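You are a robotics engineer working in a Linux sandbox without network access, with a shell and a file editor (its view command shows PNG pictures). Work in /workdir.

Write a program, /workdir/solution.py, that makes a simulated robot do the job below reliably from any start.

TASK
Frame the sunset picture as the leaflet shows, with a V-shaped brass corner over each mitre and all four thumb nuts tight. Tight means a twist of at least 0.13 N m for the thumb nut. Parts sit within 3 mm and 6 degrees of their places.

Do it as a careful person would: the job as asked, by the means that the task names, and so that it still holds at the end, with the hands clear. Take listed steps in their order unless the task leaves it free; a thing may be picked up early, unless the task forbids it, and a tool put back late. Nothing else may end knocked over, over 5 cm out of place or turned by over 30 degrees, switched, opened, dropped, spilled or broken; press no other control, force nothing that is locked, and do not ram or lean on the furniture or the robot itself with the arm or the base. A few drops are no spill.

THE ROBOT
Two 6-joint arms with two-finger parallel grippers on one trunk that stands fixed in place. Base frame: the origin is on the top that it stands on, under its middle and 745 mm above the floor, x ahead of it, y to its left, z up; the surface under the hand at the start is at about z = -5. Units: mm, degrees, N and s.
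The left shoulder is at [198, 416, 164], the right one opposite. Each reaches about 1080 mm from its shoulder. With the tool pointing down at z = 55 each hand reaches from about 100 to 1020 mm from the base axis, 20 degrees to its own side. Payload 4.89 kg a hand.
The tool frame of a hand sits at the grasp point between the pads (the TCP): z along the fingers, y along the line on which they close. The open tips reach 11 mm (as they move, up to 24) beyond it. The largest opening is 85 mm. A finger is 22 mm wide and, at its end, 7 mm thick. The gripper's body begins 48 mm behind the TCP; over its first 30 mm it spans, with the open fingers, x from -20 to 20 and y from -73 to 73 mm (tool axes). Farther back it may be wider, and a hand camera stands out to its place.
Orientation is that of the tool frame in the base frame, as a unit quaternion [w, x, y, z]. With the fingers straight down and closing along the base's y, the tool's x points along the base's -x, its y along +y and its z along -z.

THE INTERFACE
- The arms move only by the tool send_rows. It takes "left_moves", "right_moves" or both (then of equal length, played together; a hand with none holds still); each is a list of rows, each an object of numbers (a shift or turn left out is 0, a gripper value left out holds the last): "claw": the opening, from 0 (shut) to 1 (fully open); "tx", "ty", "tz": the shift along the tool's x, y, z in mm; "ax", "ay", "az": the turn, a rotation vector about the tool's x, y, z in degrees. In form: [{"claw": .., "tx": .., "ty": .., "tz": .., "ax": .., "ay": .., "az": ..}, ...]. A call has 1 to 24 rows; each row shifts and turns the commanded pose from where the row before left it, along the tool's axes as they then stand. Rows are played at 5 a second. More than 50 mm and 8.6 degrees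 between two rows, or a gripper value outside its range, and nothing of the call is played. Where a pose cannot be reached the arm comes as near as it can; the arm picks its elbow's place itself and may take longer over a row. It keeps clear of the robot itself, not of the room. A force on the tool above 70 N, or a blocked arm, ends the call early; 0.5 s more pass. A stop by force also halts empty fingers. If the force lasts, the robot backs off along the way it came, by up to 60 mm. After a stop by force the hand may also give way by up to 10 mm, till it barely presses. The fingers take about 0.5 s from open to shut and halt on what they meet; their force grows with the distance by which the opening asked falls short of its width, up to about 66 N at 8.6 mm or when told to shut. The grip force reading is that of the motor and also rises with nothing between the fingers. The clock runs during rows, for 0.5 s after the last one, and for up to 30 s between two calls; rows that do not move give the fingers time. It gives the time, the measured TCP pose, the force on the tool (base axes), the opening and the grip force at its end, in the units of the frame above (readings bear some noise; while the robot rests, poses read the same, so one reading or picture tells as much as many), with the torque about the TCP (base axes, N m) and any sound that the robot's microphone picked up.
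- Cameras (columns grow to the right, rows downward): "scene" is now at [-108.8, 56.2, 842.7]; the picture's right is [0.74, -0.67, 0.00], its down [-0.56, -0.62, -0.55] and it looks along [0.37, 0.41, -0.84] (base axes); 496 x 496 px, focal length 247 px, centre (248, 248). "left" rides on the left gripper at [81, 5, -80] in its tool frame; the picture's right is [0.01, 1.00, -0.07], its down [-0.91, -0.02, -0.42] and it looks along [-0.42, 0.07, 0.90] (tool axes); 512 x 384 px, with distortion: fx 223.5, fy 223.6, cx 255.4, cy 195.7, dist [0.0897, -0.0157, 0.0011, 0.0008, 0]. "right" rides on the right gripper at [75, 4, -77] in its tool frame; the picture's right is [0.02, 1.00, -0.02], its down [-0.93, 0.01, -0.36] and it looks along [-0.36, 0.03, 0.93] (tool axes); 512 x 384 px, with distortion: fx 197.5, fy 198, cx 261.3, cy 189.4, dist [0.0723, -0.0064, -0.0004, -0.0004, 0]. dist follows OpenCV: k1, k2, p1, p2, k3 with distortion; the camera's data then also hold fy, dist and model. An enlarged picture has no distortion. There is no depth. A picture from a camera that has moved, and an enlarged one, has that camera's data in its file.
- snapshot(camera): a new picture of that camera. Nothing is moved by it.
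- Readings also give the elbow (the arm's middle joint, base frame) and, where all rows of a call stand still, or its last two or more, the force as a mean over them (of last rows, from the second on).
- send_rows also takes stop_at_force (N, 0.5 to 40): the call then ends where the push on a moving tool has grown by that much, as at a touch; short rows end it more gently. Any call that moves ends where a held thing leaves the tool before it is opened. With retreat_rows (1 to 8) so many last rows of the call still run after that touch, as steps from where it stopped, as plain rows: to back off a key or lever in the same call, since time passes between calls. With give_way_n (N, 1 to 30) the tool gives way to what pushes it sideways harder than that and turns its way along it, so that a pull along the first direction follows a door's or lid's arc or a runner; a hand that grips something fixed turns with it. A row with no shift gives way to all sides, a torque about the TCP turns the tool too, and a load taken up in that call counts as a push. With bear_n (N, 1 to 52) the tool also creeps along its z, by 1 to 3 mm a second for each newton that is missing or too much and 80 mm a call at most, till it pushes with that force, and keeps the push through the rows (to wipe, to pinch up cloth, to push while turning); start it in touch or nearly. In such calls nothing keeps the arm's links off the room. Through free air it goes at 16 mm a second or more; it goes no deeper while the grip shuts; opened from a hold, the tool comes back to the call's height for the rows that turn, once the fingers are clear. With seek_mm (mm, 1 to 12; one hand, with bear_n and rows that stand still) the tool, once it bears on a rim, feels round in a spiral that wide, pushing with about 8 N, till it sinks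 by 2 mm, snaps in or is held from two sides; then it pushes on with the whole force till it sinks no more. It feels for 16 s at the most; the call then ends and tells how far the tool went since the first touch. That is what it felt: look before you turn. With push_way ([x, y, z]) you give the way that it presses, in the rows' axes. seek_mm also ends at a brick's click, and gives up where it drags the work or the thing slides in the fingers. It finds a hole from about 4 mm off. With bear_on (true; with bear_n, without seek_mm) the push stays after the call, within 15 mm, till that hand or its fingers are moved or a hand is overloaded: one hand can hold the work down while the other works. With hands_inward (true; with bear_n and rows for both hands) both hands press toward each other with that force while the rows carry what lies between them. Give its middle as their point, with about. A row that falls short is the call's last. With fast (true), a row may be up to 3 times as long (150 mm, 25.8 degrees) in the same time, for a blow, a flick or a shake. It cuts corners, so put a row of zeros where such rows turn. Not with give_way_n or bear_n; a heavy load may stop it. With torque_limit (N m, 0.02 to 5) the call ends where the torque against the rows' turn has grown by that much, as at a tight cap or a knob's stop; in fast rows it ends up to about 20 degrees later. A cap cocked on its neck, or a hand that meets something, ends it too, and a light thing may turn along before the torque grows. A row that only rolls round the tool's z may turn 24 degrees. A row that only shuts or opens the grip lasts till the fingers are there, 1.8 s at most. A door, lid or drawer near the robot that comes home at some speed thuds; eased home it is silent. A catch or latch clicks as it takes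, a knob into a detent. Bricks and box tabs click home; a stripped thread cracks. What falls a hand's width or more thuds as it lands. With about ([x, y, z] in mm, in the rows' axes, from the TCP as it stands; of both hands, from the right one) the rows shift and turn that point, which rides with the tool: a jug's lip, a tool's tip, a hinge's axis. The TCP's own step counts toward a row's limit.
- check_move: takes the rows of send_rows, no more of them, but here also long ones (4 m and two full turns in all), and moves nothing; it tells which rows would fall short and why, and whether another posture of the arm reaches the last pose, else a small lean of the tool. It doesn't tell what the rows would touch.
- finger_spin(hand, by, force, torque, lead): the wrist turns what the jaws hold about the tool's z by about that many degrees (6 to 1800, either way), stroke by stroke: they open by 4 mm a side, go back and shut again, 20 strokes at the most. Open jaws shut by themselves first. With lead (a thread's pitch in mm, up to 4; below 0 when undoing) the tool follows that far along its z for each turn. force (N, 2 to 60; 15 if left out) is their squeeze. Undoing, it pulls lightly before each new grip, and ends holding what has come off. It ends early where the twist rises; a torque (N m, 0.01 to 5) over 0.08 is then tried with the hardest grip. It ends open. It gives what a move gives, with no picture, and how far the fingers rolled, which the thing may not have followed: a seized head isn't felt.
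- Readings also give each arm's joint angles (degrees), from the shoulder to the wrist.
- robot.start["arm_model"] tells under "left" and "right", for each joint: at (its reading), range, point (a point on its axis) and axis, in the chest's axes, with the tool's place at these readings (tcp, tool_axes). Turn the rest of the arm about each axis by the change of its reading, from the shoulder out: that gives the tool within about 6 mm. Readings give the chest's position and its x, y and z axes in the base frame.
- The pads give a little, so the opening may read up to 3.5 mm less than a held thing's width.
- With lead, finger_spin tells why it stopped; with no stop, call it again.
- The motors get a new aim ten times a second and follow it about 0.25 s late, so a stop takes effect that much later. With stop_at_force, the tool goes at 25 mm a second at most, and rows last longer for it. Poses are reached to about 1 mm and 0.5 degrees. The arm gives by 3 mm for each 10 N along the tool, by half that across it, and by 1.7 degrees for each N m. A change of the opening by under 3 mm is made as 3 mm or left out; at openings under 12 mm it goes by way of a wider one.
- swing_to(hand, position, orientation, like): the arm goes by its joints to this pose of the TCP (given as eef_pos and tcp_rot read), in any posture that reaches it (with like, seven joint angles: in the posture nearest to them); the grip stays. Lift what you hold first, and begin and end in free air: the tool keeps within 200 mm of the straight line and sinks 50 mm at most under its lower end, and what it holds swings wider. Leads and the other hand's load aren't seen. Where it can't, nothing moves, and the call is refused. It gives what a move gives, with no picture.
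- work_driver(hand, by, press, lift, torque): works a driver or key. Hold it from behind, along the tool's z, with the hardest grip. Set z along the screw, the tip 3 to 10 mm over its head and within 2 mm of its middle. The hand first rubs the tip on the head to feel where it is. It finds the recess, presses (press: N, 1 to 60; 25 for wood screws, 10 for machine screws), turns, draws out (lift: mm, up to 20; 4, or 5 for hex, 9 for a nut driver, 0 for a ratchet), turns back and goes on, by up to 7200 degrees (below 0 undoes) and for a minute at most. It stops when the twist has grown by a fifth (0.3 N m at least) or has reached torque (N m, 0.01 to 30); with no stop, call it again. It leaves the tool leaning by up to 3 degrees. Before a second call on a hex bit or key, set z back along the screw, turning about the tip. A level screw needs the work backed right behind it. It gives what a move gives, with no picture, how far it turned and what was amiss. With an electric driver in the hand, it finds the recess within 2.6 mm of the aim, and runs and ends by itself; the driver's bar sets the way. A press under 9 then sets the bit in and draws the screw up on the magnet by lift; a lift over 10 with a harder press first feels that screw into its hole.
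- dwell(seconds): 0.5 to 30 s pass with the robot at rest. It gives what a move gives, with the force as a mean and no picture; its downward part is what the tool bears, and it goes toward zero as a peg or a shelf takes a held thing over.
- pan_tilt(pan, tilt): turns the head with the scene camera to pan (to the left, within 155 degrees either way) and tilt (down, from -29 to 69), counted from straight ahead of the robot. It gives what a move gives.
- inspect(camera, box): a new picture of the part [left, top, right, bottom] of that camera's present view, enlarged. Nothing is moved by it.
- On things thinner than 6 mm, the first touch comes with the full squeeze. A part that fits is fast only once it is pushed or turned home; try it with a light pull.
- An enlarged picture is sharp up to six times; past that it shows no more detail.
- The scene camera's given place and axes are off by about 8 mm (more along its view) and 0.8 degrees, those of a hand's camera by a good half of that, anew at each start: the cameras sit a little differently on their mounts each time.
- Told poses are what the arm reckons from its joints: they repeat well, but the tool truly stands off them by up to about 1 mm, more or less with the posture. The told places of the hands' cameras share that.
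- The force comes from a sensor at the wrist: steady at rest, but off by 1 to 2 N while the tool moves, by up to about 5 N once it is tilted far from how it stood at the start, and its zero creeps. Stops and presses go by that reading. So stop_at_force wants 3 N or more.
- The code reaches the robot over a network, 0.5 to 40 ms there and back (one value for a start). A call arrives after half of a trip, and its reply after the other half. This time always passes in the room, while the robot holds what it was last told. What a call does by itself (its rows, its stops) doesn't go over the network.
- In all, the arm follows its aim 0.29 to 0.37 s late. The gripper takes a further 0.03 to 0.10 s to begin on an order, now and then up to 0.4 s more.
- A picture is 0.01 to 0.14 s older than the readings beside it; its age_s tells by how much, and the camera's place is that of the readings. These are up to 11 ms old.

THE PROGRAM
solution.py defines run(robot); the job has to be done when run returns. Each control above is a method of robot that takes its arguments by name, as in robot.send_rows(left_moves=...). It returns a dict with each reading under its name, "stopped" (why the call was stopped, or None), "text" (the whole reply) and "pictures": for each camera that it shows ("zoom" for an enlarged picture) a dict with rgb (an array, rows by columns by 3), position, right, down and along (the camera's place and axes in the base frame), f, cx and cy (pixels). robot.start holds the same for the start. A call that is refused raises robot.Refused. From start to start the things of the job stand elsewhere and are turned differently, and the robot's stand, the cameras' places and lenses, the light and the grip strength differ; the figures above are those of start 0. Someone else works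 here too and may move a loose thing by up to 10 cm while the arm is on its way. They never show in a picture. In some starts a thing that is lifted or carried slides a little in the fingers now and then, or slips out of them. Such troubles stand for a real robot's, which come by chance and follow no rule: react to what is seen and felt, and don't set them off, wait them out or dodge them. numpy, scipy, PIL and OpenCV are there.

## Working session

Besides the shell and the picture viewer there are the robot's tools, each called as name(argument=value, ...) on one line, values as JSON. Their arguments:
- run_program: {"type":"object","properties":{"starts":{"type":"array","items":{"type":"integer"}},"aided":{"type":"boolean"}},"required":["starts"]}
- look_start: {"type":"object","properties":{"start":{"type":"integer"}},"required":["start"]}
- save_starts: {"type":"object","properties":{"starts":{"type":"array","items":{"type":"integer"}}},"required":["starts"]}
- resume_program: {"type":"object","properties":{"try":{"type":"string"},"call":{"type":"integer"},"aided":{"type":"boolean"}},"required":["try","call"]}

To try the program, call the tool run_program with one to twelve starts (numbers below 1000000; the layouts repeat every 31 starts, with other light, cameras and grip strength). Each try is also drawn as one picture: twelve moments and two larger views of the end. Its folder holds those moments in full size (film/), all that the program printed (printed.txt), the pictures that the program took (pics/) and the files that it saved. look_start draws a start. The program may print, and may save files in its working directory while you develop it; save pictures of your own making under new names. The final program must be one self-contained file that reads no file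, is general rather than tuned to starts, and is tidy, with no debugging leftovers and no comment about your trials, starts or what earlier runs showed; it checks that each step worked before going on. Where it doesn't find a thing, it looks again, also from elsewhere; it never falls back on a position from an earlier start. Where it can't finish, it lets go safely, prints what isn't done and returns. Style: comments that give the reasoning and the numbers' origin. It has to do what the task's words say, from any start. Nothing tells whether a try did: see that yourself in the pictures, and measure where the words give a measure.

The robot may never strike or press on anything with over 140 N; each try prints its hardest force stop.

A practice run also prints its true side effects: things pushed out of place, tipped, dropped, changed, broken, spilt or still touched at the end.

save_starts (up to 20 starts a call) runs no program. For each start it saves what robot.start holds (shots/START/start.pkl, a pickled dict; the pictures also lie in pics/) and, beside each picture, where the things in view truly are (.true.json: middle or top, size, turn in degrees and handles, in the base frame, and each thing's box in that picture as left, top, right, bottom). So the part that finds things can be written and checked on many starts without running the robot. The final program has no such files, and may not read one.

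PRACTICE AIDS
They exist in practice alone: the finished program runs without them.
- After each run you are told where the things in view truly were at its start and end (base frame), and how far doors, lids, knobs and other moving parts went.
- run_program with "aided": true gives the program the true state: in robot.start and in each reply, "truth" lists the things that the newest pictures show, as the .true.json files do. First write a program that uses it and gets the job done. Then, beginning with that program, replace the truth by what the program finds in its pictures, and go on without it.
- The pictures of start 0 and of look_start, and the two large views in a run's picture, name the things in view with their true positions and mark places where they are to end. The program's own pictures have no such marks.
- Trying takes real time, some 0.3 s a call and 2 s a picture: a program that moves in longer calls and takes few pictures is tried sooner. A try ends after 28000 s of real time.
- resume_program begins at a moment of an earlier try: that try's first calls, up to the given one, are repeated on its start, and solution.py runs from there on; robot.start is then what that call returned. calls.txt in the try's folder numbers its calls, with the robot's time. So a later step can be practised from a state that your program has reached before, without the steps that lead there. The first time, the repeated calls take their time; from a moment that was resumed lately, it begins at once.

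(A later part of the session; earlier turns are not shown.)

View /workdir/dev/m.png

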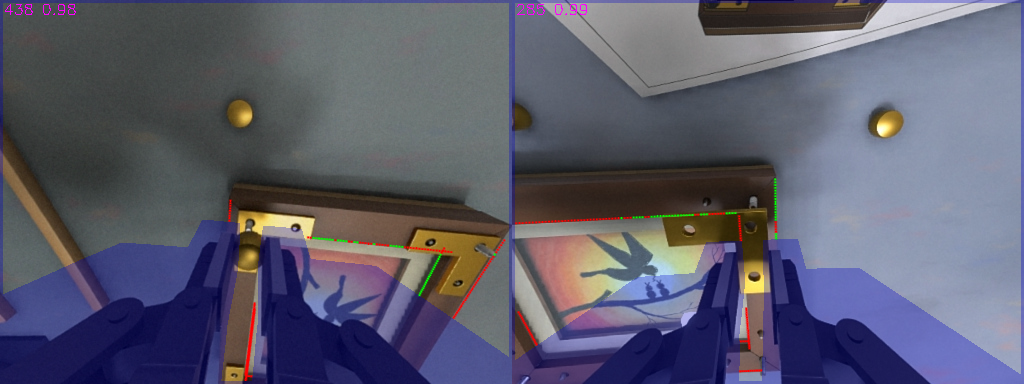

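```bash
cd /workdir && wc src/*.py && ls dev && ls -d runs/* 2>/dev/null | tail -20; ls
```

```text
    98    334   2582 src/a_head.py
   243   1550  12051 src/b_arm.py
   213   1456  11442 src/c_camera.py
   116    954   6446 src/d_parts.py
   265   1755  14221 src/e_cell.py
   256   2095  15103 src/f_find.py
   149    901   7436 src/g_survey.py
   234   1578  11963 src/h_sheets.py
   248   1948  13617 src/i_flat.py
   140    871   7054 src/j_nuts.py
    37    178   1607 src/z_main.py
  1999  13620 103522 total
_m.py
aim.py
aim2.py
b.sh
ba.py
ba2.py
cal0.pkl
cal1.pkl
dat.py
devlib.py
ed.py
ev.py
fits.py
geo.py
geo2.py
lay.py
lib0.py
m.png
m0.png
m1.png
m1.py
m2.png
m2.py
m3.png
m3.py
mont.py
off.py
pp.py
probe1.py
show.py
showdata.py
t1.py
t10.py
t11.py
t12.py
t2.py
t20.py
t3.py
t4.py
t4b.py
t5.py
t6.py
t7.py
t8.py
t9.py
tab.py
tab.txt
tail.py
tr.py
two.sh
v0.py
x27.npy
runs/026_start69
runs/026_start70
runs/026_start71
runs/026_start72
runs/026_start73
runs/027_start12
runs/028_start64
runs/028_start67
runs/029_start64
runs/030_start64
runs/031_start100
runs/031_start101
runs/031_start102
runs/031_start107
runs/031_start109
runs/031_start94
runs/031_start96
runs/031_start97
runs/031_start98
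runs/031_start99
__pycache__
build.sh
dev
old
pics
runs
shots
solution.py
src
start0
```

```bash
cd /workdir && cat src/a_head.py src/b_arm.py src/c_camera.py
```

```text
"""Frames the sunset picture as the leaflet shows it.

The leaflet's order: picture (face up), spacer, window mount and pane between the back panel's pins, the four rails
onto the pins, a brass corner over each mitre, a thumb nut on each stud.

Units are mm, degrees, N and N m. A pose is a 4 x 4 matrix in the base frame.
"""
import copy
import functools
import itertools

import cv2
import numpy as np
from scipy.ndimage import gaussian_filter1d, maximum_filter
from scipy.optimize import least_squares
from scipy.spatial.transform import Rotation


class Trouble(Exception):
    """A step did not work out; the text says how."""


class NoWay(Trouble):
    """An arm cannot get to a pose; it has not moved."""


# ---------------------------------------------------------------------------------------------------------------------
# Poses

def turn(axis, degrees):
    """The pose that turns about the x, y or z axis."""
    pose = np.eye(4)
    i, j = {'x': (1, 2), 'y': (2, 0), 'z': (0, 1)}[axis]
    c, s = np.cos(np.radians(degrees)), np.sin(np.radians(degrees))
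    pose[i, i], pose[i, j], pose[j, i], pose[j, j] = c, -s, s, c
    return pose


def shift(x=0.0, y=0.0, z=0.0):
    pose = np.eye(4)
    pose[:3, 3] = x, y, z
    return pose


def motion(six):
    """The pose of a shift (first three numbers) and a rotation vector in degrees (last three)."""
    pose = shift(*six[:3])
    pose[:3, :3] = cv2.Rodrigues(np.radians(np.asarray(six[3:], float)))[0]
    return pose


def six_of(pose):
    return np.r_[pose[:3, 3], np.degrees(Rotation.from_matrix(pose[:3, :3]).as_rotvec())]


def inverse(pose):
    back = np.eye(4)
    back[:3, :3] = pose[:3, :3].T
    back[:3, 3] = -back[:3, :3] @ pose[:3, 3]
    return back


def apply(pose, points):
    return np.asarray(points, float) @ pose[:3, :3].T + pose[:3, 3]


def yaw_of(pose):
    return np.degrees(np.arctan2(pose[1, 0], pose[0, 0]))


def tilt_of(pose):
    return np.degrees(np.arccos(min(1.0, abs(pose[2, 2]))))


def lying(x, y, z, yaw):
    return shift(x, y, z) @ turn('z', yaw)


def apart(a, b):
    """Distance and angle between two poses."""
    six = six_of(inverse(a) @ b)
    return np.linalg.norm(six[:3]), np.linalg.norm(six[3:])


def between(a, b, share):
    return a @ motion(share * six_of(inverse(a) @ b))


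def unit(vector):
    return vector / np.maximum(np.linalg.norm(vector, axis=-1, keepdims=True), 1e-9)


def box_corners(low, high):
    return np.array(list(itertools.product(*zip(low, high))), float)


DOWN = turn('y', 180)  # the tool pointing down, its camera on the -x side


# ---------------------------------------------------------------------------------------------------------------------
# The arms

LANDING = np.array([0.3, 0.3, 0.3, 0.1, 0.1, 0.1])  # the scatter of the pose read about the pose commanded
NOTHING = np.zeros((0, 3))


def tip_reach(opening):
    """How far the finger tips reach beyond the TCP: they swing on 57 mm links, from 11 mm (open) to 24 mm (shut)."""
    return np.sqrt(57.15 ** 2 - (opening / 2 - 4.9) ** 2) - 32.7


class Chain:
    """An arm's kinematics from robot.start['arm_model'], and its links as rows of spheres."""

    def __init__(self, model, chest):
        used = [i for i, axis in enumerate(model['axis']) if np.any(axis)]
        self.used = used
        self.at = np.array(model['at'])[used]
        self.range = np.array(model['range'])[used]
        self.points = apply(chest, model['point'])[used]
        self.axes = unit(np.array(model['axis'])[used] @ chest[:3, :3].T)
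        u, _, vt = np.linalg.svd(np.array(model['tool_axes']).T)
        self.tool = shift(*model['tcp'])
        self.tool[:3, :3] = u @ vt
        self.tool = chest @ self.tool
        self.base = self.points[0]
        self.roll_sign = np.sign(self.axes[5] @ self.tool[:3, 2])
        # The joint housings and tubes, with radii as the scene camera shows them.
        base, shoulder, elbow, wrist1, wrist2, flange = self.points
        side = unit(shoulder - base)
        wrist3 = flange - 100 * self.tool[:3, 2]
        tubes = [(0, base - [0, 0, 100], base + [0, 0, 20], 66), (0, base, shoulder + 20 * side, 62),
                 (1, shoulder, elbow + 131 * side, 52), (2, elbow + 150 * side, elbow, 58), (2, elbow, wrist1, 42),
                 (3, wrist1 - 20 * side, wrist2, 42), (4, wrist2, wrist3, 42),
                 (5, wrist3 - 20 * self.tool[:3, 2], flange + 35 * self.tool[:3, 2], 42)]
        balls = [(link, a + share * (b - a), radius) for link, a, b, radius in tubes
                 for share in np.linspace(0, 1, 2 + int(np.linalg.norm(b - a) / radius))]
        # The knuckles (73 mm to either side) and the hand camera on its bracket.
        hand = [((0, y, z), 22) for y in (-50, -25, 0, 25, 50) for z in (-75, -50)]
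        hand += [((x, y, z), 24) for x, z in ((55, -115), (84, -100)) for y in (-10, 15)]
        balls += [(5, apply(self.tool, point), radius) for point, radius in hand]
        self.link, self.centres, self.radii = (np.array(column) for column in zip(*balls))

    def links(self, joints):
        poses, pose = [], np.eye(4)
        for point, axis, angle in zip(self.points, self.axes, np.radians(joints - self.at)):
            step = np.eye(4)
            step[:3, :3] = cv2.Rodrigues(axis * angle)[0]
            step[:3, 3] = point - step[:3, :3] @ point
            pose = pose @ step
            poses.append(pose)
        return np.array(poses)

    def forward(self, joints):
        return self.links(joints)[-1] @ self.tool

    def spheres(self, joints):
        poses = self.links(joints)[self.link]
        return np.einsum('nij,nj->ni', poses[:, :3, :3], self.centres) + poses[:, :3, 3]

    def follow(self, pose, joints):
        """The joint angles for a pose, by damped Newton steps from nearby ones; None where it is out of reach."""
        joints = np.array(joints, float)
        for _ in range(30):
            links = self.links(joints)
            tool = links[-1] @ self.tool
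            error = np.r_[pose[:3, 3] - tool[:3, 3], 200 * cv2.Rodrigues(pose[:3, :3] @ tool[:3, :3].T)[0].ravel()]
            if np.linalg.norm(error) < 0.02:
                return joints
            axes = np.einsum('nij,nj->ni', links[:, :3, :3], self.axes)
            points = np.einsum('nij,nj->ni', links[:, :3, :3], self.points) + links[:, :3, 3]
            jacobian = np.c_[np.cross(axes, tool[:3, 3] - points), 200 * axes].T
            step = np.degrees(np.linalg.solve(jacobian.T @ jacobian + 10 * np.eye(6), jacobian.T @ error))
            joints += step * min(1, 25 / np.abs(step).max())
        return None

    def solve(self, pose):
        """The joint angles for a pose with the elbow up and the wrist over the tool, or None."""
        joints = np.array([0, 0, 100, 100, 90, 0.0])
        wrist = pose[:3, 3] - 242 * pose[:3, 2] - self.base
        here = self.forward(joints)[:3, 3] - self.base
        swing = np.degrees(np.arctan2(wrist[1], wrist[0]) - np.arctan2(here[1], here[0]))
        joints[0] = (swing * self.axes[0, 2] + 180) % 360 - 180
        joints[5] = self.roll_sign * yaw_of(inverse(self.forward(joints)) @ pose)
        joints = self.follow(pose, joints)
        if joints is None:
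            return None
        joints[5] = (joints[5] + 180) % 360 - 180
        return joints if self.slack(joints) > 0 else None

    def slack(self, joints):
        """Degrees to the nearest joint limit, less a margin. A stretched elbow and a flat wrist count as limits, and
        so do the angles at which check_move has the arm meet itself: 159 at the elbow, -58 at the shoulder."""
        limits = np.minimum(joints - self.range[:, 0], self.range[:, 1] - joints).min() - 4
        return min(limits, joints[2] - 25, 70 - abs(joints[4] - 90), 2 * (158 - joints[2]), joints[1] + 55)


class Arm:
    """One arm: its last readings, the pose last commanded (rows count from that one) and what it holds."""

    def __init__(self, cell, name):
        start = cell.robot.start
        chest = shift(*start['chest position'])
        chest[:3, :3] = np.array(start['chest axes']).T
        self.cell, self.name = cell, name
        self.chain = Chain(start['arm_model'][name], chest)
        self.aim, self.doubt = self.pose, np.diag(LANDING ** 2)
        self.parking = self.joints
        self.load = NOTHING  # points on what the hand holds, in the tool frame
        self.source = None  # the tool's pose where it took that up
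        self.mounts = []  # the camera's told pose on the tool, once for each picture
        self.camera_error = np.zeros(6)
        self.calibrated = False
        self.note_mount(start['pictures'][name])

    def reading(self, what):
        return self.cell.readings[f'{self.name}_{what}']

    @property
    def pose(self):
        w, x, y, z = self.reading('tcp_rot')
        pose = shift(*self.reading('eef_pos'))
        pose[:3, :3] = Rotation.from_quat([x, y, z, w]).as_matrix()
        return pose

    @property
    def joints(self):
        return np.array(self.reading('joint angles'))[self.chain.used]

    @property
    def force(self):
        return np.array(self.reading('force'))

    @property
    def torque(self):
        return np.array(self.reading('wrist_torque'))

    @property
    def opening(self):
        return self.reading('opening')

    def note_mount(self, data):
        self.mounts.append(inverse(self.pose) @ told_pose(data))

    @property
    def mount(self):
        """The told pose of the camera on the tool. The mean evens out the rounding of the tool's quaternion."""
        first = self.mounts[0]
        return first @ motion(np.median([six_of(inverse(first) @ mount) for mount in self.mounts], axis=0))

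    def rows(self, poses):
        """Rows from the commanded pose through these poses, and where they end. A step too long for a row is split.

        Rows are rounded to 0.1 mm and degrees, so each one takes up what the rounding of the last has left over."""
        rows, here = [], self.aim
        for pose in poses:
            distance, angle = apart(here, pose)
            count, first = int(max(distance / 49, angle / 8.3)) + 1, here
            for i in range(1, count + 1):
                step = np.round(six_of(inverse(here) @ between(first, pose, i / count)), 1)
                rows.append(dict(zip(('tx', 'ty', 'tz', 'ax', 'ay', 'az'), step.tolist())))
                here = here @ motion(step)
        return rows, here

    def send(self, rows, **options):
        """Plays rows. True if the force or torque limit that was asked for ended them; any other stop is trouble."""
        reply = self.cell.call('send_rows', **{f'{self.name}_moves': rows}, **options)
        stopped = reply['stopped'] or ('a pose is out of reach' if 'out of reach' in reply['text'] else '')
        if stopped:
            self.reset_aim()
        if stopped and 'asked' not in stopped:
            raise Trouble(f'the {self.name} arm: {stopped}')
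        return bool(stopped)

    def play(self, poses, opening=None, **options):
        """Moves through the poses, one row each. True if a touch ended the move."""
        rows, end = self.rows(poses)
        path = sum(abs(row[key]) for row in rows for key in ('tx', 'ty', 'tz'))
        if opening is not None:
            rows[0]['claw'] = float(np.clip(opening / 85, 0, 1))
        if any(self.send(rows[i:i + 24], **options) for i in range(0, len(rows), 24)):
            return True
        back = inverse(end) @ self.aim
        self.aim = end
        # The commanded pose is never told, and 0.1 degrees of error in it grow to 1 mm over a long move. So a Kalman
        # filter corrects it from each landing in free air.
        carry = np.kron(np.eye(2), back[:3, :3])
        carry[:3, 3:] = np.radians(np.cross(back[:3, 3], back[:3, :3].T).T)
        self.doubt = carry @ self.doubt @ carry.T + np.diag(LANDING ** 2) / 25
        error = six_of(inverse(self.aim) @ self.pose)
        if path > 2 and not options:
            gain = self.doubt @ np.linalg.inv(self.doubt + np.diag(LANDING ** 2))
            self.aim, self.doubt = self.aim @ motion(gain @ error), self.doubt - gain @ self.doubt
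        return False

    def reset_aim(self):
        """After a stop the robot counts from where the tool stands."""
        self.aim, self.doubt = self.pose, np.diag(LANDING ** 2)

    def line(self, goal, step=30.0, **options):
        """Moves straight to the goal in rows of this many mm."""
        distance, angle = apart(self.aim, goal)
        count = int(max(distance / step, angle / min(8, step))) + 1
        return self.play([between(self.aim, goal, (i + 1) / count) for i in range(count)], **options)

    def rise(self, height):
        """Straight up, gently at first."""
        self.play([shift(z=height * share) @ self.aim for share in (0.06, 0.18, 0.36, 0.64, 1)])

    def lower(self, goal, force=4.0, step=3.0):
        """Moves straight to the goal unless something is touched; the tool then barely presses on that."""
        return self.line(goal, step, stop_at_force=force)

    def grip(self, opening):
        self.play([self.aim], opening=opening)

    def settle(self, goal):
        """Goes to a pose in free air. The joints stick within 0.5 mm, so a poor landing is made anew from aside."""
        self.line(goal)
        for attempt in range(3):
            if np.hypot(*(inverse(goal) @ self.pose)[:2, 3]) < 0.45 + 0.1 * attempt:
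                break
            self.play([goal @ shift(2, 2 - 4 * (attempt % 2), -2), goal, goal])

    def roll(self, angle, advance=0.0, **options):
        """Advances along the tool, then turns the last joint to this angle in the 24 degree rows allowed for that."""
        degrees = angle - self.chain.roll_sign * self.joints[5]
        count = int(abs(degrees) / 23.9) + 1
        step = round(degrees / count, 1)
        self.aim = self.aim @ lying(0, 0, advance, step * count)
        return self.send([{'tz': advance}] + [{'az': step}] * count, **options)

    def wiggle(self, radius, force):
        """Bears down with this force while it circles twice, as one eases a part onto pins."""
        centre = self.aim
        ring = [shift(*apply(turn('z', angle), [radius, 0, 0])) @ centre for angle in range(0, 720, 60)]
        way = {'push_way': np.round(-centre[2, :3], 3).tolist()} if tilt_of(centre) > 5 else {}
        self.play([centre, *ring, centre, centre], bear_n=force, **way)
        # The push stays on after the call, and the arm gives 0.3 mm for each newton of it.
        self.aim = shift(z=self.pose[2, 3] - 0.3 * force - centre[2, 3]) @ centre
        self.doubt[2, 2] += 1

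# ---------------------------------------------------------------------------------------------------------------------
# Pictures

def told_pose(data):
    u, _, vt = np.linalg.svd(np.array([data['right'], data['down'], data['along']], float).T)
    pose = shift(*data['position'])
    pose[:3, :3] = u @ vt
    return pose


class Picture:
    """A picture with its camera. `hidden` lists convex bodies (corner points, base frame) that stand in the way."""

    def __init__(self, data, error=np.zeros(6), hidden=()):
        self.rgb = np.asarray(data['rgb'], np.float32)
        self.told = told_pose(data)
        self.pose = self.told @ motion(error)
        self.focal = np.array([data['f'], data.get('fy', data['f'])])
        self.centre = np.array([data['cx'], data['cy']]) - 0.5  # the told centre counts from the pixels' corners
        self.distortion = np.array(data.get('dist', np.zeros(5)), float)
        self.size = np.array(self.rgb.shape[1::-1])
        self.hidden = list(hidden)

    @property
    def place(self):
        return self.pose[:3, 3]

    def clear(self):
        return self.open_view(margin=1).astype(np.float32)

    def grain(self):
        """Which way the edges run: a vector at twice the angle of their normal, of length 1 where one is clear."""
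        gy, gx = np.gradient(np.log(cv2.GaussianBlur(self.rgb, (0, 0), 0.8) + 20), axis=(0, 1))
        field = np.dstack([(gx * gx - gy * gy).sum(2), (2 * gx * gy).sum(2)])
        return cv2.GaussianBlur(field / ((gx * gx + gy * gy).sum(2) + 0.02 ** 2)[..., None], (0, 0), 1.2)

    def project(self, points, pose=None):
        """Pixel places and depths of points. What lies behind or far beside the camera lands outside the picture."""
        local = apply(inverse(self.pose if pose is None else pose), points)
        depth = local[..., 2]
        x, y = local[..., 0] / np.maximum(depth, 1e-3), local[..., 1] / np.maximum(depth, 1e-3)
        r2 = np.minimum(x * x + y * y, 3.0)  # the lens formula folds back far outside the picture
        k1, k2, p1, p2, k3 = self.distortion
        gain = 1 + r2 * (k1 + r2 * (k2 + r2 * k3))
        xy = np.stack([x * gain + 2 * p1 * np.clip(x * y, -3, 3) + p2 * (r2 + 2 * np.minimum(x * x, 3)),
                       y * gain + 2 * p2 * np.clip(x * y, -3, 3) + p1 * (r2 + 2 * np.minimum(y * y, 3))], -1)
        return np.clip(xy * self.focal + self.centre, -2e4, 2e4), depth

    def colours(self, pixels, image=None):
        pixels = pixels.astype(np.float32)
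        return cv2.remap(self.rgb if image is None else image, pixels[..., 0], pixels[..., 1], cv2.INTER_LINEAR,
                         borderMode=cv2.BORDER_REPLICATE)

    def open_view(self, more=(), margin=3):
        """A mask of the pixels that no known body covers."""
        mask = np.ones(self.rgb.shape[:2], np.uint8)
        for body in [*self.hidden, *more]:
            pairs = np.array(list(itertools.combinations(body, 2)))
            points = (pairs[:, :1] + np.linspace(0, 1, 7)[:, None] * (pairs[:, 1:] - pairs[:, :1])).reshape(-1, 3)
            pixels, depth = self.project(points)
            if (depth > 5).sum() > 2:
                cv2.fillConvexPoly(mask, cv2.convexHull(np.round(pixels[depth > 5]).astype(np.int32)), 0)
        return cv2.erode(mask, np.ones((2 * margin + 1,) * 2, np.uint8), borderValue=0)


def gripper_bodies(tool, opening):
    """The fingers and their links as boxes, a little larger than they show in the hand's own pictures."""
    half, tip = opening / 2, tip_reach(opening)
    bodies = [box_corners((-40, -45, -140), (40, 45, -62))]
    for side in (-1, 1):
        bodies.append(box_corners((-12.5, side * (half - 1), tip - 42), (12.5, side * (half + 15), tip + 1)))
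        bodies.append(np.r_[box_corners((-21, side * (half - 1), tip - 52), (21, side * (half + 34), tip - 32)),
                            box_corners((-21, side * 5, -80), (21, side * 76, -62))])
    return [apply(tool, body) for body in bodies]


# ---------------------------------------------------------------------------------------------------------------------
# Fitting a part's outline to the edges in pictures

class Outline:
    """Points on a part's edges, each with the edge's direction, the way out of the face, and the wall below it."""

    def __init__(self, points=(), along=(), outward=(), wall=None):
        self.points, self.along, self.outward = (np.reshape(a, (-1, 3)).astype(float) for a in (points, along, outward))
        self.wall = np.zeros_like(self.points) + (0 if wall is None else wall)

    def columns(self):
        return self.points, self.along, self.outward, self.wall

    def __add__(self, other):
        return Outline(*(np.r_[a, b] for a, b in zip(self.columns(), other.columns())))

    def __getitem__(self, which):
        return Outline(*(column[which] for column in self.columns()))

    def moved(self, pose):
        return Outline(apply(pose, self.points), *(column @ pose[:3, :3].T for column in self.columns()[1:]))

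    def solid(self):
        """With the walls' lower edges too: where a wall shows, that edge is the one against the background."""
        walled = self[self.wall.any(1)]
        return self + Outline(walled.points + walled.wall, walled.along, walled.outward, -walled.wall)

    def scaled(self, scale, swell=0.0):
        return Outline(self.points * scale + swell * self.outward, self.along, self.outward, self.wall * scale)


def polygon(corners, z=0.0, wall=0.0, spacing=3.0):
    """The outline of a face that lies to the left of the way round these corners; they are left out themselves."""
    outline = Outline()
    for a, b in zip(corners, [*corners[1:], corners[0]]):
        a, b = np.r_[a, z], np.r_[b, z]
        length, along = np.linalg.norm(b - a), unit(b - a)
        steps = np.linspace(2, length - 2, max(6, int(length / spacing)))[:, None]
        outline += Outline(a + steps * along, [along] * len(steps), [[along[1], -along[0], 0]] * len(steps), [0, 0, -wall])
    return outline


def rectangle(a, b):
    return [(-a, -b), (a, -b), (a, b), (-a, b)]


def circle(x, y, z, radius, hole=False, count=16, wall=0.0):
    angles = np.arange(count) * 2 * np.pi / count
    radial = np.c_[np.cos(angles), np.sin(angles), np.zeros(count)]
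    return Outline([x, y, z] + radius * radial, np.cross([0, 0, 1], radial), -radial if hole else radial, [0, 0, -wall])


def find_edges(picture, outline, reach, mask):
    """Looks across the outline, `reach` mm to either side, for the first clear change from the face's own colour.

    Returns which points are in view, which of them found an edge, the edges' pixel places and their normals."""
    pixels, depth = picture.project(outline.points)
    along = unit(picture.project(outline.points + 0.3 * outline.along)[0] - pixels)
    normal = along[:, ::-1] * [1, -1]
    normal *= np.sign(np.sum(normal * (picture.project(outline.points + 0.3 * outline.outward)[0] - pixels), 1))[:, None]
    span = np.clip(reach * picture.focal[0] / np.maximum(depth, 20), 2, 40)
    # Where the wall below an edge shows, its two borders blur into one or are taken for each other: leave those out.
    wall = np.sum(normal * (picture.project(outline.points + outline.wall)[0] - pixels), 1)
    seen = (depth > 20) & (wall < 0.7)
    for side in (-1, 0, 1):
        at = np.clip(np.round(pixels + side * (np.minimum(span, 6) + 1)[:, None] * normal), 0, picture.size - 1).astype(int)
        seen &= mask[at[:, 1], at[:, 0]] > 0
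    found = np.zeros(len(pixels), bool)
    if not seen.any():
        return seen, found, pixels, normal
    widest = np.ceil(span[seen].max()) + 3
    steps = np.arange(-widest, widest + 0.1, 0.5)
    limit = span[seen, None]
    across = pixels[seen, None] + np.clip(steps, -limit - 3, limit + 3)[..., None] * normal[seen, None]
    profile = sum(picture.colours(across + k * along[seen, None]) for k in (-1.5, -0.5, 0.5, 1.5)) / 4
    profile = gaussian_filter1d(profile, 1.5, axis=1)
    slope = 2 * np.linalg.norm(np.gradient(profile, axis=1), axis=2)
    # A peak of the slope counts for less the more the colour has already changed 3 pixels before it.
    strayed = np.maximum.accumulate(np.linalg.norm(profile - profile[:, :1], axis=2), axis=1)
    strayed = np.pad(strayed, ((0, 0), (6, 0)))[:, :-6]
    score = slope * np.exp(-strayed / 25) * (slope == maximum_filter(slope, (1, 3))) * (np.abs(steps) <= limit)
    best, each = np.clip(score.argmax(1), 1, len(steps) - 2), np.arange(len(score))
    before, peak, after = (slope[each, best + k] for k in (-1, 0, 1))
    fraction = np.clip(0.5 * (before - after) / np.minimum(before - 2 * peak + after, -1e-6), -1, 1)
    found[seen] = score[each, best] > 2.5  # grey levels a pixel; the grain stays below that
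    pixels[seen] += (steps[best] + 0.5 * fraction)[:, None] * normal[seen]
    return seen, found, pixels, normal


def fit_edges(pictures, outline_at, start, spread, reaches, camera_at=None, hidden=(), tolerance=0.7):
    """Finds the numbers for which outline_at(numbers) lies on the pictures' edges.

    `spread` says how far each number is expected to be from `start`. The search narrows through `reaches` (mm).
    Returns the numbers, and the share of the points in view that lie on an edge."""
    start, spread = np.array(start, float), np.array(spread, float)
    numbers, masks = start.copy(), [picture.open_view(hidden) for picture in pictures]

    def misses(numbers):
        points, result = outline_at(numbers).points, []
        for picture, (_, found, pixels, normal) in zip(pictures, edges):
            at, depth = picture.project(points[found], camera_at and camera_at(picture, numbers))
            result.append(np.sum((at - pixels[found]) * normal[found], 1) * depth / picture.focal[0])
        return np.concatenate(result)

    for reach in reaches:
        if camera_at:
            for picture in pictures:
                picture.pose = camera_at(picture, numbers)
        edges = [find_edges(picture, outline_at(numbers), reach, mask) for picture, mask in zip(pictures, masks)]
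        # Neighbouring points err together, so a picture counts as 25 measurements however many points it has.
        weight = min(1, 25 * len(pictures) / (1 + sum(found.sum() for _, found, *_ in edges)))

        def residuals(numbers):
            miss = misses(numbers) * 5 / reach
            return np.r_[np.sign(miss) * np.sqrt(weight * np.log1p(miss * miss)), (numbers - start) / spread]

        numbers = least_squares(residuals, numbers, x_scale=spread, max_nfev=12).x
    in_view = sum(int(seen.sum()) for seen, *_ in edges)
    return numbers, np.sum(np.abs(misses(numbers)) < tolerance) / max(in_view, 20)


def fit_pose(pictures, outline, pose, spread, reaches=(4, 2, 1), frame=None, hidden=(), tolerance=0.7):
    """Refines a part's pose by shifts and turns in `frame` (its own, if none is given), each within about `spread`.

    Blur makes bright parts look a little larger and dark ones smaller; a seventh number takes that up."""
    frame = pose if frame is None else frame
    within = inverse(frame) @ pose

    def outline_at(numbers):
        return outline.scaled(1, numbers[6]).moved(frame @ motion(numbers[:6]) @ within)

    numbers, share = fit_edges(pictures, outline_at, np.zeros(7), [*spread, 0.05], reaches, None, hidden, tolerance)
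    return frame @ motion(numbers[:6]) @ within, share
```

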